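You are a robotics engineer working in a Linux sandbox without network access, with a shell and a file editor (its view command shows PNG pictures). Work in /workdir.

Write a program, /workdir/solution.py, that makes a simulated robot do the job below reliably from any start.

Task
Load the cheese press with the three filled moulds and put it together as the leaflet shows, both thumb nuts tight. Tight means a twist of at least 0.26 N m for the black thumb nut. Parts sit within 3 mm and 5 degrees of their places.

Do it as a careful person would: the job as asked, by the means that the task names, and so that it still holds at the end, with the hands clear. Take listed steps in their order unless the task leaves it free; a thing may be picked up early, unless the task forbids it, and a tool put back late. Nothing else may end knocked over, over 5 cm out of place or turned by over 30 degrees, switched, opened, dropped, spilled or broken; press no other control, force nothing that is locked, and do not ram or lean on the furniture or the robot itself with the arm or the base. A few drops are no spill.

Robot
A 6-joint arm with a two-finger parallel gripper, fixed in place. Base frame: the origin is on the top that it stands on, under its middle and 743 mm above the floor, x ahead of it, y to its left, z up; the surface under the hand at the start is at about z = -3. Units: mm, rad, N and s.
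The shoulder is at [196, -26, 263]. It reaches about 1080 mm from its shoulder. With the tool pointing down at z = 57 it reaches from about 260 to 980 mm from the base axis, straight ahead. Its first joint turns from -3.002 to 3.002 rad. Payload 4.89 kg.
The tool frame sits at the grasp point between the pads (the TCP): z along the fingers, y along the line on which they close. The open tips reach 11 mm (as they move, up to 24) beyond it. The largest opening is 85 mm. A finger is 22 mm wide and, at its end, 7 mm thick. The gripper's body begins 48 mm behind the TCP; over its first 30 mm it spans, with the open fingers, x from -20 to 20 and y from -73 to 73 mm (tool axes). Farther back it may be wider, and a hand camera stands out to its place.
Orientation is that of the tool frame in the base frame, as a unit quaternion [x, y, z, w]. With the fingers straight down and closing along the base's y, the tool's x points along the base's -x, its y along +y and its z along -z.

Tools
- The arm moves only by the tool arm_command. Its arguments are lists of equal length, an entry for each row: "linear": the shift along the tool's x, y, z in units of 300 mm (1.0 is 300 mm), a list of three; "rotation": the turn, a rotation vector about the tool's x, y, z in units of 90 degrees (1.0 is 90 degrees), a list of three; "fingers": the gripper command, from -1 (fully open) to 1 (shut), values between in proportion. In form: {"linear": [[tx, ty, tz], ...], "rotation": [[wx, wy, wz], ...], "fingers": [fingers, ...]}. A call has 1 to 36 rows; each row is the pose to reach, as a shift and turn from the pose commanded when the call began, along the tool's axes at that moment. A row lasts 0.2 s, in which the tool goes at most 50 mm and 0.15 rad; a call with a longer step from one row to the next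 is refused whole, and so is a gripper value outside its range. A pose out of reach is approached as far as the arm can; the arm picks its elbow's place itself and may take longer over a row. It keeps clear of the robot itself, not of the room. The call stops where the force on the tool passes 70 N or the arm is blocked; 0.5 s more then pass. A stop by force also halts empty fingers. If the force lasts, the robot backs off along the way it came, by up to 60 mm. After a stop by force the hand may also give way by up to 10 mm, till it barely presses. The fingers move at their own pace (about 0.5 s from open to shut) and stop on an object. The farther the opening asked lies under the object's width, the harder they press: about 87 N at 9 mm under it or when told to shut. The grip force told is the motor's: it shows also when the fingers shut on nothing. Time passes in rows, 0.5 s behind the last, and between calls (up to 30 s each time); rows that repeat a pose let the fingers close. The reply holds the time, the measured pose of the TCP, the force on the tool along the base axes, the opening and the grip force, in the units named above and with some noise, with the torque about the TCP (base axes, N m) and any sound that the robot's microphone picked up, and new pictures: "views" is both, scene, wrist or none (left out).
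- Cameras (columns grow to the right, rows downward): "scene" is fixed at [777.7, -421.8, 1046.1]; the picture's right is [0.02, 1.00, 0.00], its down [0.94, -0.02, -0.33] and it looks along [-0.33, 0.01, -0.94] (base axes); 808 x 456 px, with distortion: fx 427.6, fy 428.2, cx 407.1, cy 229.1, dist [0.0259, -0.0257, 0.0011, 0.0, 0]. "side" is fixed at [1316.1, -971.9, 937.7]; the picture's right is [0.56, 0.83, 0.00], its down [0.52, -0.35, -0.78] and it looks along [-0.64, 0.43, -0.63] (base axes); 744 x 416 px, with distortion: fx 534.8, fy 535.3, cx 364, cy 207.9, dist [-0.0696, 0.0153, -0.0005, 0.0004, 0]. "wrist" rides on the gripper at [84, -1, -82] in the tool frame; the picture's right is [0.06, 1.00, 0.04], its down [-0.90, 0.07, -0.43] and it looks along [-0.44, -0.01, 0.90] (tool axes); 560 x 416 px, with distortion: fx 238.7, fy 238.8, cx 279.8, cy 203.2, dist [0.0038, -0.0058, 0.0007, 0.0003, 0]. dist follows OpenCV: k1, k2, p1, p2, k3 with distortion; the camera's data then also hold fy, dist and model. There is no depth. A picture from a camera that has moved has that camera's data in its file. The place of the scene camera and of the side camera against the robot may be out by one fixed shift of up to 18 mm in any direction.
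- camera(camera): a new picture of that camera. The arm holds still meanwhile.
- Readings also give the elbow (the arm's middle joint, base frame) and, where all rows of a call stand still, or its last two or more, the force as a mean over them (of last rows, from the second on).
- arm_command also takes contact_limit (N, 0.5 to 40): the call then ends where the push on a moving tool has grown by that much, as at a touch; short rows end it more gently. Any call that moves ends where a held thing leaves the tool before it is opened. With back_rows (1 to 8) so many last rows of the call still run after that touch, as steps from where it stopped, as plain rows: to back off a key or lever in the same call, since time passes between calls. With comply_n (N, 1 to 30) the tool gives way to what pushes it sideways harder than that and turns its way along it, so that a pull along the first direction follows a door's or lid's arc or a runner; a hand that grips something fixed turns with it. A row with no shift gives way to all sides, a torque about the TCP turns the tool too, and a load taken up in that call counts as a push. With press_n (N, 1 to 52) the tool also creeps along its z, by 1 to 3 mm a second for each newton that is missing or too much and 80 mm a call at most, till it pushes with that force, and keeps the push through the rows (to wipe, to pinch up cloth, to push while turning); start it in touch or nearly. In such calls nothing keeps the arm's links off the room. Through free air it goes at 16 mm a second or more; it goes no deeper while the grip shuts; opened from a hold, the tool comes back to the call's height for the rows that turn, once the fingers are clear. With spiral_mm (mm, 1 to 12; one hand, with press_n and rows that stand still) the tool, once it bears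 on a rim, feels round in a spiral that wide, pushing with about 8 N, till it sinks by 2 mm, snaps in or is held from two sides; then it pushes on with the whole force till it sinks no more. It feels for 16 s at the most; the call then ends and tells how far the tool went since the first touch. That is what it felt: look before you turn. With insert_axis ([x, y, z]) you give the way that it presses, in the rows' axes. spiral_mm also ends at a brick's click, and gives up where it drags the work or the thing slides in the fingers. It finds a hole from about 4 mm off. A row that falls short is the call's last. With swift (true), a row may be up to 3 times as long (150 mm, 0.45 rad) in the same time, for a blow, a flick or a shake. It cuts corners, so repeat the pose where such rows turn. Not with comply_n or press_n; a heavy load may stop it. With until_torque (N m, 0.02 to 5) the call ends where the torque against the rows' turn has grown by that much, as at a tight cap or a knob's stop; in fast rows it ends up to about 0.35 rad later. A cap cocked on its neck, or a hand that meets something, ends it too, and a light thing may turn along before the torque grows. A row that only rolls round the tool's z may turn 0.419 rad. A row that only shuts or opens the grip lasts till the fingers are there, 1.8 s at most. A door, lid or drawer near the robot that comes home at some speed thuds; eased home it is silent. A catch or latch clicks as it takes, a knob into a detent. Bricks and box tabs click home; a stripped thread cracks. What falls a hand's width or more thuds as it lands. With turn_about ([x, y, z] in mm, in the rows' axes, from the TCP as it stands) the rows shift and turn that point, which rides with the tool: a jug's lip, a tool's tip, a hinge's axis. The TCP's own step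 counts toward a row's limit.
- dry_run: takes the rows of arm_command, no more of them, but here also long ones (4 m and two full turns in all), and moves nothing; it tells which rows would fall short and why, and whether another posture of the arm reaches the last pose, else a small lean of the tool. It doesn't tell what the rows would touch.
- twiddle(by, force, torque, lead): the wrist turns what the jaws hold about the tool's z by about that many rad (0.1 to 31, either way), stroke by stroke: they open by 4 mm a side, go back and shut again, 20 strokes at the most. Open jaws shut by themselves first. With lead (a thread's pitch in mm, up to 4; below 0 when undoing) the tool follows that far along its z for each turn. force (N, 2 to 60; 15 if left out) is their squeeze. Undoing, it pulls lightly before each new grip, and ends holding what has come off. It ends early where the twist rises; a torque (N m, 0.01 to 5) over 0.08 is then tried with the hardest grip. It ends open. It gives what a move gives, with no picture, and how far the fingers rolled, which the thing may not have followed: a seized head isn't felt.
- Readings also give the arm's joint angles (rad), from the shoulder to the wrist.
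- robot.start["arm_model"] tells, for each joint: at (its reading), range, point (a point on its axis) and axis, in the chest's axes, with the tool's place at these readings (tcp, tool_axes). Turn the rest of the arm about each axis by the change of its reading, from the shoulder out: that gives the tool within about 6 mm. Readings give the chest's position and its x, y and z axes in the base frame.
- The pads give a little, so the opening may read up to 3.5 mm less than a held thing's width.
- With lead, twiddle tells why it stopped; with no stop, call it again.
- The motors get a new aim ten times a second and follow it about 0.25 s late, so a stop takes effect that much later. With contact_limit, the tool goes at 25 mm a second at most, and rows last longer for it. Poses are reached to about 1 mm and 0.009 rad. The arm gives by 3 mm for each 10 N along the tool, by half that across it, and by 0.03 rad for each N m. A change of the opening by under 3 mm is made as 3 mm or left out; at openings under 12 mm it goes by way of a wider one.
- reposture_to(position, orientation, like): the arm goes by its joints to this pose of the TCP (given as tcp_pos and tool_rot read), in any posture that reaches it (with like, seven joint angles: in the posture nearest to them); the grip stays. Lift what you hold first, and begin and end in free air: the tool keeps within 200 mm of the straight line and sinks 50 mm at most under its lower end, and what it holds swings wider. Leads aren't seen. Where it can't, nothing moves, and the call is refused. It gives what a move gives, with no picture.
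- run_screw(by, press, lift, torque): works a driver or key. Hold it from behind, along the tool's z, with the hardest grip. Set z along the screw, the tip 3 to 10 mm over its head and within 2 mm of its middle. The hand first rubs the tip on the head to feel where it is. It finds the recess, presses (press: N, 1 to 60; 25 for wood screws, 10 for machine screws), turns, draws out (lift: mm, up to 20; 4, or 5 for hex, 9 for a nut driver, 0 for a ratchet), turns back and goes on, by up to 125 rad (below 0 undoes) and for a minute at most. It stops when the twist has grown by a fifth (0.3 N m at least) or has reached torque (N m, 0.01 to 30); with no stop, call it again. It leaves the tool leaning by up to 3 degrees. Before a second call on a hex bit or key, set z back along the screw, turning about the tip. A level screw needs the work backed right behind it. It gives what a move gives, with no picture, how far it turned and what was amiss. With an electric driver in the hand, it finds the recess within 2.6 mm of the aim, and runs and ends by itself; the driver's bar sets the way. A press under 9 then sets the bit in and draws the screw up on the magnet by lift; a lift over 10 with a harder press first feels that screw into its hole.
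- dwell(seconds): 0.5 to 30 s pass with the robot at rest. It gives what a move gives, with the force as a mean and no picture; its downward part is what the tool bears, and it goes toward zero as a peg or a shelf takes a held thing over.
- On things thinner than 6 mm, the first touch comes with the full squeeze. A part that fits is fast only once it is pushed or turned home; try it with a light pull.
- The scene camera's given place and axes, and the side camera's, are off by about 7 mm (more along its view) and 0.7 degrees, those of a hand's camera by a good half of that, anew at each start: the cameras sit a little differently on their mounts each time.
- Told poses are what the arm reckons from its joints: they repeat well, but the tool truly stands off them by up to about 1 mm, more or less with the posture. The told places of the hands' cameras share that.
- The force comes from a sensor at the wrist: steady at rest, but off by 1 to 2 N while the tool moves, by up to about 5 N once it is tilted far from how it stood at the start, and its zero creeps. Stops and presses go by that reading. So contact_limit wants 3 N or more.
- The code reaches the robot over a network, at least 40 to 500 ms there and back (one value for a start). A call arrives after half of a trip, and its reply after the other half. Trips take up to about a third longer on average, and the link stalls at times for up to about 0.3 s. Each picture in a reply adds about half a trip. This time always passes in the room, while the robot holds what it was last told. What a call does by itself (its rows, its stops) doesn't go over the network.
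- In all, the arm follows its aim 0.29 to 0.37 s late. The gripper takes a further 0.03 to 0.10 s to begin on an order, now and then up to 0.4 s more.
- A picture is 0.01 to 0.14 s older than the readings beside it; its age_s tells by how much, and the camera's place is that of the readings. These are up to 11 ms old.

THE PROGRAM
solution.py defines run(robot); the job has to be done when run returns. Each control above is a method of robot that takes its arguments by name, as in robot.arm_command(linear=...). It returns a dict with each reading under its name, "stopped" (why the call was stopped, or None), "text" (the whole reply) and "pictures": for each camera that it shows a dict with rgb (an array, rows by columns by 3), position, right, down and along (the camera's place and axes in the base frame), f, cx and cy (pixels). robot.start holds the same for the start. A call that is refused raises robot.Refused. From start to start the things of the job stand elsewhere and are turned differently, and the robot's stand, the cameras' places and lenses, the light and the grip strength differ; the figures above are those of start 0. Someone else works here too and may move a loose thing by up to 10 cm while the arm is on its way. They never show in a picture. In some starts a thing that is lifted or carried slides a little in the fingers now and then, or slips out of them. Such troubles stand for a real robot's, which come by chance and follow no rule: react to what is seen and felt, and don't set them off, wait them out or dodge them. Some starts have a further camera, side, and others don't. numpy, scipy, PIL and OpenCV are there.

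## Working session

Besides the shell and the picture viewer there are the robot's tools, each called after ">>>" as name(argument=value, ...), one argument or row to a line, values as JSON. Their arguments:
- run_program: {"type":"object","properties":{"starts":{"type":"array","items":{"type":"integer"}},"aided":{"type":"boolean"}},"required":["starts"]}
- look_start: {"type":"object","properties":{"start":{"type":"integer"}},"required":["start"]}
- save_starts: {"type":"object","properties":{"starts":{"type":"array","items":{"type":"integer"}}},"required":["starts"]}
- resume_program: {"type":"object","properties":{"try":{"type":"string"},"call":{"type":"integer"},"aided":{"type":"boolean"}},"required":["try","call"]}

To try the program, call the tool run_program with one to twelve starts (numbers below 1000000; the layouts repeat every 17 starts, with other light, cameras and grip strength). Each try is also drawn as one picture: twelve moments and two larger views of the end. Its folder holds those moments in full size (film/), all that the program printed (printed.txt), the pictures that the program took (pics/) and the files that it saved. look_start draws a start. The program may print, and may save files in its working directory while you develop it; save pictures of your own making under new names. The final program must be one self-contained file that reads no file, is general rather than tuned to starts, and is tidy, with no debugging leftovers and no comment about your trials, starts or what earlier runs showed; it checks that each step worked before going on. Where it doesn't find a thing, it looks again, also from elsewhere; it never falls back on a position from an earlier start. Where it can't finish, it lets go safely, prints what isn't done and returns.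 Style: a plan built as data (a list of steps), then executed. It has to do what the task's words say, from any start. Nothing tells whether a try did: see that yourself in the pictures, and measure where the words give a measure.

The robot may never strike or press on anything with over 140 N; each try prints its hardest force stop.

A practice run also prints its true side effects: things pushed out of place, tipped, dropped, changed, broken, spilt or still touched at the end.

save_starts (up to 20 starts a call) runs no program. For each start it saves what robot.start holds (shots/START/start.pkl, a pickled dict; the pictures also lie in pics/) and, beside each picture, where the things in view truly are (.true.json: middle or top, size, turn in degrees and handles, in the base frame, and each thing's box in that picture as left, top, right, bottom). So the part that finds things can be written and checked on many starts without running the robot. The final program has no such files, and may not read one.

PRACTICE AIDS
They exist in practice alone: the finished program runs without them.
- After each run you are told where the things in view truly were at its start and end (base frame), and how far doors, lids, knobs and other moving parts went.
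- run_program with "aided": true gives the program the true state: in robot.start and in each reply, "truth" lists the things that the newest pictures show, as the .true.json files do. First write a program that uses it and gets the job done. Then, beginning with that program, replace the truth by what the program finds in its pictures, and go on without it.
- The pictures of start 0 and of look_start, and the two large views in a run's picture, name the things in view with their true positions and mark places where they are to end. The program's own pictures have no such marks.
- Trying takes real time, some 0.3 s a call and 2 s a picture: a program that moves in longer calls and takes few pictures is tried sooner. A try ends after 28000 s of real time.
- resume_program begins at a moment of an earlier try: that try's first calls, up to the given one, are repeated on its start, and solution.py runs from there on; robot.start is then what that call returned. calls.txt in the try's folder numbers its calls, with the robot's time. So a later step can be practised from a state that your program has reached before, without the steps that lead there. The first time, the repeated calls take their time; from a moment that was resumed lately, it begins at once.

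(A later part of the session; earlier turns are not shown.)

```bash
cd /workdir && ls && wc -l dev/*.py && cat build.sh && cat dev/a_head.py dev/b_arm.py
```

```text
__pycache__
build.sh
dev
pics
runs
shots
solution.py
start0
tmp
   82 dev/a_head.py
  148 dev/b_arm.py
  204 dev/c_shapes.py
  167 dev/d_see.py
   59 dev/debug.py
   28 dev/e1.py
   39 dev/e2.py
  130 dev/e_find.py
  237 dev/f_cell.py
  244 dev/g_job.py
   23 dev/load.py
   33 dev/mini.py
 1394 total
#!/bin/bash
cd /workdir; cat dev/[a-z]_*.py > solution.py; [ "$1" = final ] || cat dev/debug.py >> solution.py; python3 -m py_compile solution.py
"""Loads the cheese press and puts it together in the order of its leaflet.

Lengths are in mm. A pose is a 4 x 4 matrix. A part's own frame has its origin in the middle of its
underside and x along its length. All parts share one scale, which is measured on the press base.
"""
import itertools
from collections import namedtuple

import cv2
import numpy as np
from scipy import ndimage
from scipy.spatial.transform import Rotation

UP = np.array([0.0, 0.0, 1.0])


class Trouble(Exception):
    """A step did not work out."""


# ---------------------------------------------------------------------------------------- poses

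def pose(at=(0, 0, 0), turn=(0, 0, 0)):
    T = np.eye(4)
    T[:3, :3] = cv2.Rodrigues(np.array(turn, float))[0]
    T[:3, 3] = at
    return T


def upright(at, yaw=0.0):
    return pose(at, (0, 0, yaw))


def hand(at, yaw, lean=0.0):
    """A tool pose with the fingers down and the camera toward yaw; a lean below 0 raises the camera."""
    return upright(at, yaw) @ pose(turn=(0, lean, 0)) @ np.diag([1.0, -1.0, -1.0, 1.0])


def inverse(T):
    out = np.eye(4)
    out[:3, :3] = T[:3, :3].T
    out[:3, 3] = -T[:3, 3] @ T[:3, :3]
    return out


def apply(T, points):
    return np.asarray(points, float) @ T[:3, :3].T + T[:3, 3]


def shifted(T, by):
    out = T.copy()
    out[:3, 3] += by
    return out


def turn_of(T):
    return Rotation.from_matrix(T[:3, :3]).as_rotvec()


def yaw_of(T):
    return np.arctan2(T[1, 0], T[0, 0])


def tilt_of(T):
    return np.arccos(np.clip(T[2, 2], -1, 1))


def wrap(angle, period=2 * np.pi):
    return (angle + period / 2) % period - period / 2


def norm(v):
    return np.linalg.norm(v, axis=-1)


def unit(v):
    return v / np.maximum(norm(v), 1e-9)[..., None]


def heading(angle):
    return np.stack([np.cos(angle), np.sin(angle), np.zeros_like(angle)], -1)


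# ------------------------------------------------------------------------------------------ arm

class Linkage:
    """The arm's links and limits in its elbow-up posture, taken from the robot's own model."""

    def __init__(self, start):
        model = start["arm_model"]
        chest = np.array(start["chest position"], float)
        point, axis = np.array(model["point"]) + chest, np.array(model["axis"])
        side = unit(axis[1])
        self.origin = point[0]
        self.upper = norm(np.cross(point[3] - point[1], side))
        self.fore = norm(np.cross(point[4] - point[3], side))
        self.upper_side, self.fore_side, self.wrist_side = (point[[1, 3, 6]] - point[0]) @ side
        self.wrist = norm(np.cross(point[6] - point[5], axis[6]))
        self.tool = (np.array(model["tcp"]) + chest - point[5]) @ axis[6]
        self.roll_limit = model["range"][6][1] - 0.08

    def solve(self, T, spare=8.0):
        """The last joint's angle and the links as (end, end, radius), or None out of reach."""
        z = T[:3, 2]
        head = T[:3, 3] - self.tool * z
        out = head - self.origin
        if norm(out[:2]) < self.wrist_side + 100:
            return None
        pan = np.arctan2(out[1], out[0]) - np.arcsin(self.wrist_side / norm(out[:2]))
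        ahead, side = heading(pan), heading(pan + np.pi / 2)
        if abs(side @ z) > 0.85:
            return None
        back = unit(np.cross(side, z))
        neck = head + self.wrist * back
        x, y = (neck - self.origin) @ ahead, neck[2] - self.origin[2]
        span = np.hypot(x, y)
        if not 150 < span < self.upper + self.fore - spare:
            return None
        lift = np.arctan2(y, x) + np.arccos((self.upper ** 2 + span ** 2 - self.fore ** 2) / (2 * self.upper * span))
        elbow = self.origin + self.upper * (np.cos(lift) * ahead + np.sin(lift) * UP)
        wrist = neck - (self.wrist_side - self.fore_side) * side
        links = [(self.origin + self.upper_side * side, elbow + self.upper_side * side, 62),
                 (elbow + self.upper_side * side, elbow + self.fore_side * side, 66),
                 (elbow + self.fore_side * side, wrist, 48), (wrist - 20 * side, neck, 50),
                 (neck + 20 * back, head, 50), (head - 20 * z, T[:3, 3] - 135 * z, 42)]
        return np.arctan2(np.cross(back, T[:3, 0]) @ z, back @ T[:3, 0]), links

    def reaches(self, T, spare=8.0):
        state = self.solve(T, spare)
        return state is not None and abs(state[0]) < self.roll_limit

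    def line(self, A, B, step):
        """Poses from A to B, turning the way that the last joint allows; None if there is no such way."""
        swing = np.cross(A[:3, 2], B[:3, 2])
        swing = unit(swing) * np.arctan2(norm(swing), A[:3, 2] @ B[:3, 2])
        roll = turn_of(inverse(pose(turn=swing) @ A) @ B)[2]
        first, last = self.solve(A, 0), self.solve(B, 2)
        if last is None or abs(last[0]) > self.roll_limit + 0.05:
            return None
        if first is not None:
            roll += 2 * np.pi * np.round((last[0] - first[0] - roll) / (2 * np.pi))
        way = B[:3, 3] - A[:3, 3]
        count = int(np.ceil(max(norm(way) / step, (norm(swing) + abs(roll)) / 0.14, 1)))
        poses = []
        for share in np.arange(1, count + 1) / count:
            T = pose(turn=share * swing) @ A @ pose(turn=(0, 0, share * roll))
            T[:3, 3] = A[:3, 3] + share * way
            poses.append(T)
        return poses


def line_distance(points, a, b):
    share = np.clip((points - a) @ (b - a) / ((b - a) @ (b - a)), 0, 1)
    return norm(points - a - share[:, None] * (b - a))


class Arm:
    """Moves the tool and keeps the latest readings."""

    def __init__(self, robot):
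        self.robot = robot
        self.linkage = Linkage(robot.start)
        self.fingers = -1.0
        self.note(robot.start)

    def note(self, reply):
        self.reply = reply
        self.T = pose(reply["tcp_pos"], Rotation.from_quat(reply["tool_rot"]).as_rotvec())
        self.force = np.array(reply["wrist_force"], float)
        self.moment = np.array(reply["moment"], float)
        self.opening = reply["opening"]
        return reply

    def follow(self, poses, opening=None, **options):
        """Runs through the poses, a row each. False if the call was stopped."""
        if opening is not None:
            self.fingers = float(np.clip(1 - opening / 42.5, -1, 1))
        origin = self.T
        for first in range(0, len(poses), 36):
            rows = [inverse(origin) @ T for T in poses[first:first + 36]]
            turns = []
            for row in rows:
                turn = turn_of(row)
                other = turn - 2 * np.pi * unit(turn)
                turns.append(other if turns and norm(other - turns[-1]) < norm(turn - turns[-1]) else turn)
            self.note(self.robot.arm_command(linear=[(row[:3, 3] / 300).tolist() for row in rows],
                                             rotation=[(turn / (np.pi / 2)).tolist() for turn in turns],
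                                             fingers=[self.fingers] * len(rows), **options))
            if self.reply["stopped"]:
                return False
            origin = origin @ rows[-1]
        return True

    def move(self, *goals, step=40.0, **options):
        poses = [self.T]
        for goal in goals:
            leg = self.linkage.line(poses[-1], goal, step)
            if leg is None:
                raise Trouble("a pose is out of reach")
            poses += leg
        return self.follow(poses[1:] + poses[-1:], **options)

    def shift(self, by, step=40.0, **options):
        count = int(np.ceil(max(norm(np.asarray(by, float)) / step, 1)))
        return self.follow([shifted(self.T, np.multiply(by, k / count)) for k in range(1, count + 1)], **options)

    def rest(self, rows=2, **options):
        return self.follow([self.T] * rows, **options)

    def settle(self, goal, near=0.25):
        """Trims the pose until the readings agree with the goal."""
        for _ in range(4):
            miss = inverse(self.T) @ goal
            if norm((goal - self.T)[:2, 3]) < near and abs(miss[2, 3]) < 1 and norm(turn_of(miss)) < 0.016 * near:
                break
            self.move(goal, step=5.0)

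    def hides(self, eye, points, T=None):
        """Which points the arm covers, seen from the eye."""
        T = self.T if T is None else T
        state = self.linkage.solve(T, -5)
        links = (state[1] if state else []) + [(T[:3, 3], apply(T, (0, 0, -130)), 65),
                                               (self.linkage.origin * (1, 1, 0), self.linkage.origin, 130)]
        rays = unit(points - eye)
        hidden = np.zeros(len(points), bool)
        for a, b, radius in links:
            for ball in np.linspace(a, b, 2 + int(norm(b - a) / 40)) - eye:
                hidden |= rays @ ball > np.sqrt(max(ball @ ball - (radius + 12) ** 2, 0))
        return hidden
```

```bash
cd /workdir && cat dev/c_shapes.py dev/d_see.py
```

```text
# --------------------------------------------------------------------------------------- shapes

class Box:
    def __init__(self, x, y, z):
        self.low, self.high = np.sort(np.array([x, y, z], float), axis=1).T

    def edges(self, spacing):
        for k in range(3):
            count = max(2, int((self.high[k] - self.low[k]) / spacing))
            share = (np.arange(count) + 1) / (count + 1)
            i, j = (k + 1) % 3, (k + 2) % 3
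            for a, b in itertools.product((self.low, self.high), repeat=2):
                points = np.empty((count, 3))
                points[:, i], points[:, j] = a[i], b[j]
                points[:, k] = self.low[k] + share * (self.high[k] - self.low[k])
                yield points, np.tile(np.eye(3)[k], (count, 1))

    def outline(self, eye, spacing):
        return ()

    def hides(self, eye, points):
        way = points - eye + 1e-9
        a, b = (self.low + 0.05 - eye) / way, (self.high - 0.05 - eye) / way
        enter, leave = np.minimum(a, b).max(-1), np.maximum(a, b).min(-1)
        return (enter < leave) & (enter < 1) & (leave > 0)

    def distance(self, points):
        out = np.maximum(self.low - points, points - self.high)
        return norm(np.maximum(out, 0)) + np.minimum(out.max(-1), 0)

    def skin(self, spacing):
        axes = [np.linspace(a, b, 2 + int((b - a) / spacing)) for a, b in zip(self.low, self.high)]
        points = np.stack(np.meshgrid(*axes), -1).reshape(-1, 3)
        return points[self.distance(points) > -1e-6]


class Ring:
    """The rim of a hole or a recess."""

    def __init__(self, radius, z, x=0.0):
        self.radius, self.z, self.middle = radius, np.atleast_1d(z), np.array([x, 0.0, 0.0])

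    def edges(self, spacing):
        count = max(20, int(2 * np.pi * self.radius / spacing))
        angle = np.arange(count) * 2 * np.pi / count
        for z in self.z:
            yield self.middle + z * UP + self.radius * heading(angle), heading(angle + np.pi / 2)

    def outline(self, eye, spacing):
        return ()

    def hides(self, eye, points):
        return np.zeros(len(points), bool)

    def skin(self, spacing):
        return np.zeros((0, 3))


class Drum(Ring):
    """A cylinder along z."""

    def outline(self, eye, spacing):
        x, y = (eye - self.middle)[:2]
        if np.hypot(x, y) > 1.1 * self.radius:
            z = np.linspace(*self.z, 4 + int(np.ptp(self.z) / spacing))[1:-1]
            for sign in (-1, 1):
                angle = np.arctan2(y, x) + sign * np.arccos(self.radius / np.hypot(x, y))
                yield self.middle + self.radius * heading(angle) + z[:, None] * UP, np.tile(UP, (len(z), 1))

    def hides(self, eye, points, inset=0.05):
        start, way = eye - self.middle, points - eye + 1e-9
        a, b = (way[:, :2] ** 2).sum(1), way[:, :2] @ start[:2]
        root = np.sqrt(np.maximum(b * b - a * (start[:2] @ start[:2] - (self.radius - inset) ** 2), 0))
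        low, high = (self.z[0] + 0.05 - eye[2]) / way[:, 2], (self.z[1] - 0.05 - eye[2]) / way[:, 2]
        enter = np.maximum((-b - root) / a, np.minimum(low, high))
        leave = np.minimum((-b + root) / a, np.maximum(low, high))
        return (enter < leave) & (enter < 1) & (leave > 0)

    def skin(self, spacing):
        count = 4 * int(np.ceil(1.6 * self.radius / spacing + 0.5))
        ring = self.middle + self.radius * heading(np.arange(count) * 2 * np.pi / count)
        return np.vstack([ring + z * UP for z in np.linspace(*self.z, 2 + int(np.ptp(self.z) / spacing))])


class Star(Drum):
    """A knob with eight lobes, one of them on x."""

    def __init__(self, radius, flats, z):
        super().__init__(radius, z)
        self.depth = radius - flats

    def edges(self, spacing):
        angle = (np.arange(64) + 0.5) * np.pi / 32
        rim = (self.radius - self.depth * np.abs(np.sin(4 * angle)))[:, None] * heading(angle)
        for z in self.z:
            yield rim + z * UP, unit(np.roll(rim, -1, 0) - np.roll(rim, 1, 0))

    def outline(self, eye, spacing):
        return ()

    def hides(self, eye, points):
        return super().hides(eye, points, self.depth + 0.05)


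class Shape:
    """A thing at scale 1, made of simple solids."""

    def __init__(self, name, solids, spacing):
        self.name, self.solids, self.spacing = name, solids, spacing
        self.lines = [line for solid in solids for line in solid.edges(spacing)]
        self.skin = np.vstack([solid.skin(2 * spacing) for solid in solids])
        self.bounds = Box(*zip(self.skin.min(0), self.skin.max(0)))
        self.length, self.width, self.height = self.bounds.high - self.bounds.low

    def hides(self, eye, points):
        return np.any([solid.hides(eye, points) for solid in self.solids], 0)

    def edges(self, eye):
        """Points, directions and line numbers of the edges that can be seen from the eye."""
        lines = self.lines + [line for solid in self.solids for line in solid.outline(eye, self.spacing)]
        points, along = (np.vstack(column) for column in zip(*lines))
        number = np.repeat(np.arange(len(lines)), [len(line[0]) for line in lines])
        seen = ~self.hides(eye, points)
        return points[seen], along[seen], number[seen]


def slab(length, width, z, x=0.0, y=0.0):
    return Box((x - length / 2, x + length / 2), (y - width / 2, y + width / 2), z)


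def ramp(x, zero, one):
    return np.clip((x - zero) / (one - zero), 0, 1)


class Kind(Shape):
    """A kind of part.

    face: height of its top face; colour: how well tones (red, blue, light) suit it; period: the turn
    after which it looks the same (0: round); grip: its width between the pads; tips: the height on it
    that the finger tips go down to; squeeze: how far under its width the fingers are sent; halo: the
    radius at which its colour has to be gone.
    """

    def __init__(self, name, solids, spacing, face, colour, period=0.0, grip=0.0, tips=0.0, squeeze=0.0, halo=0.0):
        super().__init__(name, solids, spacing)
        self.face, self.colour, self.period = face, colour, period
        self.grip, self.tips, self.squeeze, self.halo = grip, tips, squeeze, halo
        self.long = period == np.pi


PLATE, POST_X, POST_TOP, PITCH = 10.0, 122.0, 164.0, 68.0
SIGNS = (-1, 1)
BASE = Kind("press base",
            [slab(290, 110, (0, PLATE))]
            + [slab(22, 5, (PLATE, 15.3), 75.6 * a, 33.7 * b) for a in SIGNS for b in SIGNS]
            + [slab(5, 39.5, (PLATE, 15.3), 105.8 * a) for a in SIGNS]
            + [Drum(3.75, (16, POST_TOP), POST_X * a) for a in SIGNS],
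            3.5, PLATE, lambda red, blue, light: ramp(np.maximum(red, blue), -0.02, -0.1) * ramp(light, 20, 35), np.pi)
BLOCK = Kind("drip block", [slab(204.3, 60.3, (0, 18))] + [Ring(25.55, 18, PITCH * k) for k in (-1, 0, 1)],
             3.0, 18, lambda red, blue, light: ramp(np.hypot(red, blue), 0.22, 0.12) * ramp(light, 70, 120),
             np.pi, grip=60, tips=4, squeeze=7)
MOULD = Kind("mould", [Drum(25, (0, 60)), Ring(22, 60)],
             2.5, 60, lambda red, blue, light: ramp(blue, -0.04, -0.12) * ramp(abs(red - 0.06), 0.2, 0.11),
             grip=50, tips=30, squeeze=4)
FOLLOWER = Kind("follower", [Drum(21, (0, 10)), Drum(10.9, (10, 38))],
                2.0, 38, lambda red, blue, light: ramp(blue - red, 0.15, 0.32) * ramp(blue, 0.03, 0.1),
                grip=22, tips=24, squeeze=6)
WOOD = Kind("wooden bar", [slab(274, 29.8, (0, 16))] + [Ring(4.75, 16, POST_X * a) for a in SIGNS],
            3.0, 16, lambda red, blue, light: ramp(red, 0.1, 0.28) * ramp(blue, -0.03, -0.12),
            np.pi, grip=30, tips=2, squeeze=10)
SPRING = Kind("spring", [Drum(9.4, (0, 32)), Ring(4.6, 32)],
              1.6, 32, lambda red, blue, light: ramp((red + 0.8 * blue) * np.sqrt(light), 2.6, 4.4) * ramp(red, 0.2, 0.35),
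              grip=19, tips=15, squeeze=5, halo=22)
STEEL = Kind("steel bar", [slab(274, 22.1, (0, 6))] + [Ring(4.9, 6, POST_X * a) for a in SIGNS],
             3.0, 6, lambda red, blue, light: ramp(np.hypot(red, blue), 0.3, 0.16) * ramp(light, 20, 40),
             np.pi, grip=22, tips=-3, squeeze=10)
NUT = Kind("thumb nut", [Drum(9, (0, 14.5)), Star(18.8, 17.25, (14.5, 24.5))],
           1.6, 24.5, lambda red, blue, light: ramp(np.hypot(red, blue), 0.4, 0.22) * 1.2 * np.log(270 / (light + 10)),
           np.pi / 4, grip=35, tips=9, squeeze=6, halo=27)
LEAFLET = Shape("leaflet", [Box((-200, 200), (2, 289), (-0.2, 0.1)), Box((11, 182), (15, 79), (0.1, 0.3))], 6.0)
LEAFLET_SLOPE = np.radians(61.5)


class Thing:
    """A shape with its pose and scale."""

    def __init__(self, kind, T, scale, score=0.0):
        self.kind, self.T, self.scale, self.score = kind, T, scale, score
        self.at = T[:3, 3]
        self.matrix = T @ np.diag([scale, scale, scale, 1.0])

    def moved(self, T):
        return Thing(self.kind, T, self.scale, self.score)

    def point(self, local):
        return apply(self.matrix, local)

    def local(self, points):
        return apply(np.linalg.inv(self.matrix), points)

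    def hides(self, eye, points):
        return self.kind.hides(self.local(eye), self.local(points))


# --------------------------------------------------------------------------------------- seeing

def hand_boxes(opening):
    """The fingers, their links, the gripper's body and the camera, in the tool frame."""
    half = opening / 2
    tip = finger_reach(opening)
    sizes = [(11, half, half + 7.5, 20, 0), (11, half, half + 14, 38, 20), (19, max(half - 14, 0), half + 31, 62, 38)]
    return [Box((-x, x), (sign * inner, sign * outer), (tip - back, tip - front))
            for x, inner, outer, back, front in sizes for sign in SIGNS] + [
        Box((-20, 20), (-55 - 0.43 * half, 55 + 0.43 * half), (-100, tip - 62)),
        Box((-55, 40), (-42, 42), (-150, -78)), Box((40, 104), (-20, 20), (-125, -72))]


def finger_reach(opening):
    """How far the finger tips stand beyond the TCP."""
    return np.sqrt(57.0 ** 2 - (opening / 2 - 6) ** 2) - 33.3


class View:
    """A picture and the place it was taken from."""

    def __init__(self, picture, opening=None):
        self.rgb = cv2.GaussianBlur(picture["rgb"].astype(np.float32), (0, 0), 0.7)
        self.told = np.eye(4)
        self.told[:3] = np.transpose([picture[key] for key in ("right", "down", "along", "position")])
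        self.told = pose(self.told[:3, 3], turn_of(self.told))
        self.T = self.told
        self.tool = None
        self.opening = opening
        self.focal = np.array([picture["f"], picture.get("fy", picture["f"])])
        self.centre = np.array([picture["cx"], picture["cy"]])
        self.dist = np.array(picture.get("dist", np.zeros(5)), float)
        self.cast = np.zeros(2)

    def tones(self):
        """Red and blue against green, free of the camera's colour cast, and the brightness."""
        log = np.log(self.rgb + 8)
        return log[..., 0] - log[..., 1] - self.cast[0], log[..., 2] - log[..., 1] - self.cast[1], self.rgb.mean(-1)

    def colour_cast(self, around):
        """The commonest tone around a point, which is that of the steel table."""
        points = grid(around, 330, 6).reshape(-1, 3)
        tones = self.sample(self.project(points), np.dstack(self.tones()).astype(np.float32))[self.shows(points)]
        tones = tones[(tones[:, 2] > 45) & (tones[:, 2] < 235), :2] + self.cast
        cast = np.zeros(2)
        for width in (0.15, 0.1, 0.06, 0.04, 0.04):
            weight = np.exp(-0.5 * (norm(tones - cast) / width) ** 2)
            cast = weight @ tones / (weight.sum() + 1e-9)
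        return cast

    def pixels(self, local):
        """Where points, given in the camera's frame, show."""
        xy = np.clip(local[..., :2] / np.maximum(local[..., 2:], 1e-3), -1.7, 1.7)
        x, y = xy[..., 0], xy[..., 1]
        k1, k2, p1, p2, k3 = self.dist
        r2 = x * x + y * y
        gain = 1 + r2 * (k1 + r2 * (k2 + r2 * k3))
        bent = np.stack([x * gain + 2 * p1 * x * y + p2 * (r2 + 2 * x * x),
                         y * gain + p1 * (r2 + 2 * y * y) + 2 * p2 * x * y], -1)
        corner = 1.15 * norm(self.centre / self.focal)
        return np.where(r2[..., None] < corner ** 2, bent, xy * 2) * self.focal + self.centre

    def project(self, points):
        return self.pixels(apply(inverse(self.T), points))

    def rays(self, pixels):
        plain = (np.array(pixels, float).reshape(-1, 1, 2) - self.centre) / self.focal
        xy = cv2.undistortPoints(plain, np.eye(3), self.dist)[:, 0]
        return np.c_[xy, np.ones(len(xy))] @ self.T[:3, :3].T

    def middle(self):
        """Where the camera's axis meets the level of the robot's foot."""
        return self.T[:3, 3] - self.T[:3, 2] * self.T[2, 3] / self.T[2, 2]

    def shows(self, points, margin=3):
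        """Which points lie in the picture and are not behind the hand."""
        pixels = self.project(points)
        size = np.array(self.rgb.shape[1::-1])
        good = np.all((pixels > margin) & (pixels < size - 1 - margin), -1)
        if self.tool is not None:
            to_tool = inverse(self.tool)
            eye, local = apply(to_tool, self.T[:3, 3]), apply(to_tool, points)
            for box in hand_boxes(self.opening)[:7]:
                good &= ~Box(*zip(box.low - 1.5, box.high + 1.5)).hides(eye, local)
        return good

    def sample(self, pixels, image=None):
        image = self.rgb if image is None else image
        flat = pixels.reshape(-1, pixels.shape[-2], 2).astype(np.float32)
        values = cv2.remap(image, flat, None, cv2.INTER_LINEAR, borderMode=cv2.BORDER_REPLICATE)
        return values.reshape(pixels.shape[:-1] + image.shape[2:])

    def edges_near(self, pixels, normals, reach):
        """The offset along each normal to the likeliest edge, and that edge's contrast."""
        steps = np.arange(-np.ceil(2 * reach) - 2, np.ceil(2 * reach) + 3) / 2
        across = pixels[:, None] + steps[:, None] * normals[:, None]
        along = (normals[:, ::-1] * (1, -1))[:, None]
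        profile = sum(self.sample(across + k * along) for k in (-1.2, 0, 1.2)) / 3
        slope = norm(profile[:, 2:] - profile[:, :-2])
        left, middle, right = slope[:, :-2], slope[:, 1:-1], slope[:, 2:]
        worth = middle * (middle >= left) * (middle > right) * np.exp(-(steps[2:-2] / reach) ** 2)
        pick = np.arange(len(pixels)), worth.argmax(1)
        fine = 0.25 * (right[pick] - left[pick]) / np.maximum(2 * middle[pick] - left[pick] - right[pick], 1e-6)
        found = worth[pick] > 0
        return np.where(found, steps[2:-2][pick[1]] + fine, reach), middle[pick] * found


class Match:
    """A shape's edges, paired with the edges next to them in one view."""

    def __init__(self, shape, view, to_camera, reach, others):
        self.view = view
        points, along, number = shape.edges(np.linalg.inv(to_camera)[:3, 3])
        world = apply(view.T @ to_camera, points)
        seen = view.shows(world)
        for other in others:
            seen &= ~other.hides(view.T[:3, 3], world)
        self.points, along, self.number = points[seen], along[seen], number[seen]
        self.pixels = view.pixels(apply(to_camera, self.points))
        run = view.pixels(apply(to_camera, self.points + along * 0.5)) - self.pixels
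        self.normals = unit(run)[:, ::-1] * (1, -1)
        self.offset = self.contrast = self.share = np.zeros(len(self.points))
        if len(self.points):
            self.offset, self.contrast = view.edges_near(self.pixels, self.normals, reach)
            gap = self.pixels[:, None] - self.pixels
            crowded = ((self.number[:, None] != self.number) & (norm(gap) < 4 + shape.spacing * norm(run)[:, None])
                       & (np.abs((gap * self.normals[:, None]).sum(-1)) < 3)).any(1)
            self.share = np.minimum(norm(run) * shape.spacing, 1) * np.where(crowded, 0.25, 1)
            self.share *= np.where(self.points[:, 2] < 0.01, 0.3, 1)
        self.weight = self.share * self.contrast ** 2 / (self.contrast ** 2 + 8.0 ** 2)

    def errors(self, to_camera):
        moved = self.view.pixels(apply(to_camera, self.points)) - self.pixels
        return (moved * self.normals).sum(1) - self.offset


class Fit:
    """Fits a shape's edges to views.

    place(x, view) gives the matrix from the shape to the camera; x is expected within spread of 0.
    """

    def __init__(self, shape, views, place, spread, reaches=(6, 4, 3, 2, 2), others=()):
        spread = np.asarray(spread, float)
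        free = np.flatnonzero(spread)
        self.x = np.zeros(len(spread))

        def errors(x):
            return np.concatenate([match.errors(place(x, match.view)) for match in self.matches])

        for reach in reaches:
            self.matches = [Match(shape, view, place(self.x, view), reach, others) for view in views]
            weight = np.concatenate([match.weight for match in self.matches])
            error = errors(self.x)
            slopes = np.stack([(errors(self.x + 0.01 * step) - error) * 100 for step in np.diag(spread)[free]], 1)
            change = np.zeros(len(free))
            for width in np.geomspace(reach, max(0.12 * reach, 0.35), 6):
                trust = weight / (1 + ((error + slopes @ change) / width) ** 2)
                change = -np.linalg.solve(slopes.T @ (slopes * trust[:, None]) + np.eye(len(free)),
                                          slopes.T @ (trust * error) + self.x[free] / spread[free])
            self.x[free] += change * spread[free]
        self.error = errors(self.x)
        share = np.concatenate([match.share for match in self.matches])
        self.amount = share.sum()
        self.support = (weight * np.exp(-(self.error / 1.2) ** 2)).sum() / max(self.amount, 8)
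```

```bash
cd /workdir && cat dev/e_find.py dev/f_cell.py
```

```text
def grid(middle, radius, step):
    ticks = np.arange(-int(radius / step), int(radius / step) + 1) * step
    return np.stack(np.meshgrid(ticks, ticks, [0.0]), -1)[:, :, 0] + middle


def face_pattern(kind):
    """The edges of a part's top face with angles and weights, and spots to weigh its colour at."""
    groups = {}
    for points, along in kind.lines:
        if np.all(np.abs(points[:, 2] - kind.face) < 0.01):
            way = int(abs(along[0, 0])) if np.ptp(along, axis=0).max() < 0.01 else "round"
            groups.setdefault(way, []).append(np.c_[points[:, :2], np.arctan2(along[:, 1], along[:, 0])])
    groups = {way: np.vstack(lines) for way, lines in groups.items()}
    weight = np.concatenate([np.full(len(rows), (0.5 if way == 0 else 1) / len(rows)) for way, rows in groups.items()])
    edges = np.vstack(list(groups.values()))
    half = edges[:, :2].max(0) * ((0.9, 0.7) if kind.long else 0.55)
    inside = np.stack(np.meshgrid(np.linspace(-1, 1, 25 if kind.long else 5), np.linspace(-1, 1, 5)), -1) * half
    spots = inside.reshape(-1, 2)
    shares = np.full(len(spots), 1 / len(spots))
    if kind.halo:
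        spots = np.vstack([spots, kind.halo * heading(np.arange(24) * np.pi / 12)[:, :2]])
        shares = np.r_[shares, np.full(24, -1 / 24)]
    return edges[:, :2], edges[:, 2], weight / weight.sum(), spots, shares


def search(view, kind, scale, around, radius, count=1, blind=()):
    """The likeliest places, best first, of a part that stands upright on the level of `around`."""
    top = np.asarray(around, float) + kind.face * scale * UP
    step = np.clip((view.T[2, 3] - top[2]) / view.focal[0], 1.8 if kind.long else 1.2, 2.2 if kind.long else 1.8)
    step *= 2 if kind is BASE else 1
    points = grid(top, radius + 0.55 * kind.length * scale, step)
    flat, size = points.reshape(-1, 3), points.shape[:2]
    seen = view.shows(flat)
    for thing in blind:
        seen[seen] = ~thing.hides(view.T[:3, 3], flat[seen])
    seen = seen.reshape(size).astype(np.float32)
    pixels = view.project(points)
    plan = view.sample(pixels)
    gx, gy = (cv2.Sobel(plan, -1, *order, scale=0.125) for order in ((1, 0), (0, 1)))
    gain = seen / ((gx * gx + gy * gy).sum(-1) + 6.0 ** 2)
    bends = [cv2.GaussianBlur(part.sum(-1) * gain, (0, 0), 0.7) for part in (gy * gy - gx * gx, -2 * gx * gy)]
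    tint = view.sample(pixels, kind.colour(*view.tones()).astype(np.float32)) * seen
    edges, angles, weight, inside, shares = face_pattern(kind)
    half = int(norm(edges).max() * scale / step) + 2

    def gather(image, spots, values, yaw):
        kernel = np.zeros((2 * half + 1,) * 2, np.float32)
        cells = np.rint(spots @ upright((0, 0, 0), yaw)[:2, :2].T * scale / step).astype(int) + half
        np.add.at(kernel, (cells[:, 1], cells[:, 0]), values)
        return cv2.filter2D(image, -1, kernel, borderType=cv2.BORDER_CONSTANT)

    best, best_yaw = np.zeros(size, np.float32), np.zeros(size)
    for yaw in np.linspace(0, kind.period, 1 + int(kind.period * half / 2.2), endpoint=False):
        score = (gather(bends[0], edges, weight * np.cos(2 * (angles + yaw)), yaw)
                 + gather(bends[1], edges, weight * np.sin(2 * (angles + yaw)), yaw))
        score = np.maximum(score, 0) * np.minimum(1.25 * gather(tint, inside, shares, yaw), 1)
        best_yaw[score > best] = yaw
        best = np.maximum(best, score)
    best[norm(points - top) > radius] = 0
    found = []
    while len(found) < count and best.max() > 0.1:
        cell = np.unravel_index(best.argmax(), size)
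        found.append(Thing(kind, upright(points[cell] - kind.face * scale * UP, best_yaw[cell]), scale, best[cell]))
        best[norm(points - points[cell]) < 0.8 * kind.width * scale] = 0
    return found


def refine(thing, views, slack=6.0, depth=8.0, turn=0.1, tilt=0.0, reaches=(6, 4, 3, 2, 2), others=()):
    """The thing, moved to where its edges show; its score is the share of them that was found."""
    pivot = thing.point((0, 0, thing.kind.face))

    def trial(x):
        return thing.moved(pose(pivot + x[:3], x[3:]) @ pose(-pivot) @ thing.T)

    spread = (slack, slack, depth, tilt, tilt, turn if thing.kind.period else 0)
    fit = Fit(thing.kind, views, lambda x, view: inverse(view.T) @ trial(x).matrix, spread, reaches, others)
    result = trial(fit.x)
    result.score = fit.support
    return result


def find_leaflet(views, base):
    """The leaflet on its stand, found by the dark panel at its lower right."""
    panel = LEAFLET.solids[1]
    middle = (panel.low + panel.high) / 2
    slope = pose(turn=(LEAFLET_SLOPE, 0, 0))
    level = base.at[2] + apply(slope, middle)[2]
    corners = np.array([[x, y, 0] for x, y in itertools.product(*zip(panel.low[:2], panel.high[:2]))])
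    guesses = []
    for view in views:
        red, blue, light = view.tones()
        dark = (light < 0.55 * ndimage.maximum_filter(light, 25)) & (red < 0.0) & (red + blue < -0.12)
        dark = cv2.morphologyEx(dark.astype(np.uint8), cv2.MORPH_CLOSE, np.ones((5, 5)))
        for contour in cv2.findContours(dark, cv2.RETR_EXTERNAL, cv2.CHAIN_APPROX_SIMPLE)[0]:
            hull = cv2.convexHull(contour).astype(np.float32)
            area = cv2.contourArea(hull)
            if area < 400:
                continue
            moments = cv2.moments(hull)
            ray = view.rays([moments["m10"] / moments["m00"], moments["m01"] / moments["m00"]])[0]
            spot = view.T[:3, 3] + ray * (level - view.T[2, 3]) / min(ray[2], -1e-3)
            if not 130 < norm(spot - base.at) < 800:
                continue
            for yaw in np.radians(np.arange(0, 360, 3)):
                T = upright((0, 0, 0), yaw) @ slope
                T = shifted(T, spot - apply(T, middle))
                if (view.T[:3, 3] - spot) @ T[:3, 2] > 0:
                    quad = cv2.convexHull(view.project(apply(T, corners)).astype(np.float32))
                    common = cv2.intersectConvexConvex(hull, quad)[0]
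                    guesses.append((common / max(area + cv2.contourArea(quad) - common, area), T))
    tried, best = [], None
    for overlap, T in sorted(guesses, key=lambda guess: -guess[0]):
        if overlap < 0.5 or len(tried) == 6:
            break
        if any(np.abs(T - other)[:3, 3].max() < 10 for other in tried):
            continue
        tried.append(T)

        def trial(x, T=T):
            spot = apply(T, middle) * (1, 1, 0)
            return Thing(LEAFLET, upright(spot + (x[0], x[1], 0), x[2]) @ pose(-spot) @ T, 1 + x[3])

        fit = Fit(LEAFLET, views, lambda x, view: inverse(view.T) @ trial(x).matrix, (15, 15, 0.1, 0.04),
                  (12, 9, 7, 5, 4, 3))
        if fit.support > (best.score if best else 0.3):
            best = trial(fit.x)
            best.score = fit.support
    return best


# ------------------------------------------------------------------------------- the work place

LIES_AT = {BLOCK: 7, MOULD: 3, FOLLOWER: 3, WOOD: 18, SPRING: 4, STEEL: 18, NUT: 4}
WIDE = 85.0
HIGH = 330.0


class Cell:
    """What is known of the table, and ways across it that touch nothing."""

    def __init__(self, robot, wanted):
        self.robot = robot
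        self.arm = Arm(robot)
        self.linkage = self.arm.linkage
        self.wanted = wanted
        self.mounts = []
        self.mount_error = np.eye(4)
        self.casts, self.offsets = {}, {}
        self.base = self.leaflet = self.held = None
        self.loose, self.fitted = [], {}

    # Pictures

    def look(self):
        view = View(self.robot.camera(camera="wrist")["pictures"]["wrist"], self.arm.opening)
        self.mounts.append(inverse(self.arm.T) @ view.told)
        mount = np.mean(self.mounts, 0)
        view.tool = view.told @ inverse(pose(mount[:3, 3], turn_of(mount)))
        view.T = view.told @ self.mount_error
        view.cast = self.casts.get("wrist", view.cast)
        return view

    def overview(self, camera="scene"):
        view = View(self.robot.camera(camera=camera)["pictures"][camera])
        view.T = shifted(view.told, self.offsets.get(camera, 0))
        view.cast = view.colour_cast(self.base.at if self.base else view.middle())
        return view

    def missing(self, kind):
        return self.wanted.count(kind) - sum(thing.kind is kind for thing in self.fitted.values())

    def fixtures(self):
        return [thing for thing in (self.base, self.leaflet, *self.fitted.values()) if thing]

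    def is_loose(self, thing):
        taken = any(other.kind is thing.kind and norm((other.at - thing.at)[:2]) < 12 for other in self.fitted.values())
        return not taken and 230 < norm((thing.at - self.linkage.origin)[:2]) < 1130

    def survey(self, kinds, camera="scene"):
        """Notes roughly where the loose parts are."""
        view = self.overview(camera)
        for kind in kinds:
            found = search(view, kind, self.base.scale, self.base.at + LIES_AT[kind] * UP, 480 if kind.long else 680,
                           self.missing(kind) + 2, self.fixtures()[1:] + [self.arm])
            found = [thing for thing in found if self.is_loose(thing) and thing.score > 0.2]
            self.loose = [thing for thing in self.loose if thing.kind is not kind] + found[:self.missing(kind)]

    def scan(self, view, around, radius):
        """Brings the loose parts around a point up to date from a picture of the hand's camera."""
        for kind, level in LIES_AT.items():
            if not self.missing(kind):
                continue
            old = [thing for thing in self.loose if thing.kind is kind]
            if len(old) >= self.missing(kind) and all(norm(thing.at - around) > radius + 130 for thing in old):
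                continue
            middle = np.r_[around[:2], self.base.at[2] + level]
            found = []
            for guess in search(view, kind, self.base.scale, middle, radius, self.missing(kind) + 1, self.fixtures()[1:]):
                if guess.score > 0.35:
                    thing = refine(guess, [view], depth=4, tilt=0.02 * kind.long, reaches=(4, 3, 2, 2))
                    thing.score = np.sqrt(thing.score * guess.score)
                    if thing.score > 0.52 and self.is_loose(thing):
                        found.append(thing)
            found.sort(key=lambda thing: -thing.score)
            unseen = [thing for thing in old
                      if all(norm(thing.at - new.at) > 25 for new in found)
                      and (norm(thing.at - middle) > radius - 20 or not self.in_view(thing, view))]
            self.loose = [thing for thing in self.loose if thing.kind is not kind] + (found + unseen)[:self.missing(kind)]

    def in_view(self, thing, view):
        points = thing.point(thing.kind.skin[::5])
        return view.shows(points, 12).mean() > 0.9 and unit(view.T[:3, 3] - thing.at)[2] > 0.8

    # Room

    def obstacles(self, but=None):
        things = [thing for thing in self.fixtures() + self.loose if thing is not but]
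        return np.vstack([np.zeros((0, 3))] + [thing.point(thing.kind.skin) for thing in things])

    def gaps(self, T, opening, points):
        """The room left around the fingers and around the rest of the hand."""
        local = apply(inverse(T), points)
        local = local[np.all(np.abs(local - (25, 0, -60)) < (110, 105, 120), 1)]
        gaps = []
        for box in hand_boxes(opening):
            gaps.append(box.distance(local).min(initial=30.0))
            if len(gaps) > 4:
                lowest = T[2, 3] + np.minimum(box.low * T[2, :3], box.high * T[2, :3]).sum()
                gaps.append(lowest - self.base.at[2] - 15)
        return min(gaps[:4]), min(gaps[4:])

    def arm_cost(self, T, points):
        """A price for the links coming near things; infinite out of reach."""
        state = self.linkage.solve(T, 4)
        if state is None or abs(state[0]) > self.linkage.roll_limit + 0.04:
            return np.inf
        points = points[points[:, 2] > self.base.at[2] + 100]
        gaps = np.array([line_distance(points, a, b).min(initial=500.0) - radius for a, b, radius in state[1]])
        return 1.2 * max(0, 3 - gaps[0]) + 0.3 * max(0, 15 - gaps[1:].min()) ** 2

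    def route_cost(self, stops, opening, points):
        poses = [self.arm.T]
        for stop in stops:
            leg = self.linkage.line(poses[-1], stop, 25.0)
            if leg is None:
                return np.inf
            poses += leg
        cost = 0.3 * len(poses)
        for T in poses[1:]:
            near = points[(norm(points - T[:3, 3]) < 230) & (points[:, 2] > T[2, 3] - 110)]
            gap = min(self.gaps(T, opening, near))
            if self.held:
                held = self.held.moved(T @ self.held.T)
                gap = min(gap, held.kind.bounds.distance(held.local(near)).min(initial=30.0))
            cost += 0.3 * max(0, 20 - gap) ** 2 + 1000 * (gap < -2) + 0.3 * self.arm_cost(T, points)
        return cost

    def raised(self, T, height):
        """The pose lifted to a height, and drawn toward the robot as far as it has to be."""
        T = shifted(T, max(height - T[2, 3], 0) * UP)
        inward = unit((self.linkage.origin - T[:3, 3]) * (1, 1, 0))
        return next((U for U in (shifted(T, k * inward) for k in range(0, 250, 5)) if self.linkage.solve(U, 6)), T)

    def travel(self, goal, opening=None):
        points = self.obstacles()
        width = max(self.arm.opening, opening or 0)
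        routes = [[goal]] + [[self.raised(self.arm.T, height), self.raised(goal, height), goal]
                             for height in self.base.at[2] + np.array([130, 175, 220, 255, 290, 350])]
        costs = [self.route_cost(route, width, points) for route in routes]
        if min(costs) == np.inf:
            raise Trouble("there is no way to a pose")
        if not self.arm.move(*routes[np.argmin(costs)], opening=opening, step=30.0 if self.held else 45.0):
            raise Trouble(f"the arm was stopped on its way ({self.arm.reply['stopped']})")

    def reachable(self, T):
        """The pose, or the nearest one turned about the vertical that the last joint allows."""
        turned = (upright(T[:3, 3], turn) @ pose(-T[:3, 3]) @ T for turn in (0, 0.15, -0.15, 0.3, -0.3))
        return next((U for U in turned if self.linkage.reaches(U)), None)

    # The press

    def spot_base(self, view, around, radius):
        scales = [self.base.scale] if self.base else (0.93, 1.0, 1.07)
        found = [thing for scale in scales for thing in search(view, BASE, scale, around, radius)]
        return max((thing for thing in found if thing.score > 0.25), key=lambda thing: thing.score, default=None)

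    def view_press(self, stands):
        """Pictures from poses (x, y, z, yaw, lean) in the frame of the base, in the order that turns the hand least."""
        poses = [self.reachable(self.base.T @ hand(stand[:3], *np.radians(stand[3:]))) for stand in stands]
        poses = sorted((T for T in poses if T is not None), key=lambda T: self.linkage.solve(T)[0],
                       reverse=self.arm.reply["joint angles"][6] > 0)
        views = []
        for T in poses:
            self.travel(T, WIDE)
            views.append(self.look())
        return views

    def calibrate(self, views, reaches):
        """Fits the base's pose, the parts' scale and the error of the camera's mount to the views."""
        base, error = self.base, self.mount_error

        def trial(x):
            return Thing(BASE, base.T @ upright(x[:3], x[3]), base.scale + x[4]), error @ pose(x[5:8], x[8:])

        def place(x, view):
            thing, mount = trial(x)
            return inverse(view.told @ mount) @ thing.matrix

        fit = Fit(BASE, views, place, (10, 10, 10, 0.1, 0.05, 4, 4, 4, 0.008, 0.008, 0.008), reaches)
        self.base, self.mount_error = trial(fit.x)
        for view in views:
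            view.T = view.told @ self.mount_error
        return min(refine(self.base, [view], 0.01, 0.01, 1e-4, reaches=(2,)).score for view in views)

    def sight_press(self):
        """A first idea of where the base stands."""
        self.base = None
        stands = [self.arm.T] + [hand(self.linkage.origin * (1, 1, 0) + 620 * heading(angle), angle + np.pi)
                                 for angle in np.radians([10, -30, -70, 45])]
        for T in stands:
            self.arm.move(self.raised(self.arm.T, HIGH), self.raised(T, HIGH), opening=WIDE)
            for take in (self.overview, self.look):
                view = take()
                self.base = self.spot_base(view, view.middle(), 500)
                if self.base:
                    return
        raise Trouble("the press base is not to be seen")

    def find_press(self):
        self.sight_press()
        self.arm.move(self.raised(hand(self.base.at, np.arctan2(*-self.base.at[1::-1])), HIGH))
        first = self.look()
        first.cast = self.casts["wrist"] = first.colour_cast(self.base.at)
        guess, self.base = self.base, None
        self.base = self.spot_base(first, guess.at, 150)
        if not self.base:
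            raise Trouble("the press base is not where it seemed to be")
        views = self.view_press([(70, 0, 235, 0, -18), (0, 30, 235, 90, 12), (-70, 0, 235, 180, -18), (0, -30, 235, 270, 12)])
        if self.calibrate(views, (12, 10, 8, 6, 4, 3, 2, 2)) < 0.4:
            raise Trouble("the pictures of the press base do not agree")
        self.leaflet = find_leaflet(views + [first], self.base)
        views += self.view_press([(55, 0, 185, 0, -12), (0, -10, 95, 90, 0), (-55, 0, 185, 180, -12), (0, 10, 95, 270, 0)])
        if self.calibrate(views, (4, 3, 2, 2, 2)) < 0.4:
            raise Trouble("the pictures of the press base do not agree")

    def stand_back(self):
        """Takes the arm to where it covers least of the table for the fixed camera."""
        eye = np.array(self.robot.start["pictures"]["scene"]["position"])
        table = grid(self.base.at, 480, 40).reshape(-1, 3)
        out = (self.base.at - self.linkage.origin)[:2]
        table = table[(norm(table - self.base.at) < 480) & ((table - self.base.at)[:, :2] @ unit(out) > -250)]
        points, options = self.obstacles(), []
        for angle in np.arctan2(out[1], out[0]) + np.radians(np.arange(-30, 61, 15)):
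            T = hand(self.linkage.origin * (1, 1, 0) + 400 * heading(angle) + HIGH * UP, angle + np.pi)
            options.append((100 * self.arm.hides(eye, table, T).mean() + self.arm_cost(T, points), T))
        self.travel(min(options, key=lambda option: option[0])[1], WIDE)

    def find_parts(self):
        self.stand_back()
        view = self.overview()
        seen = self.spot_base(view, self.base.at, 60)
        if seen:
            self.offsets["scene"] = self.offsets.get("scene", 0) + self.base.at - seen.at
        self.leaflet = self.leaflet or find_leaflet([self.overview()], self.base)
        self.survey([kind for kind in LIES_AT if self.missing(kind)])
```

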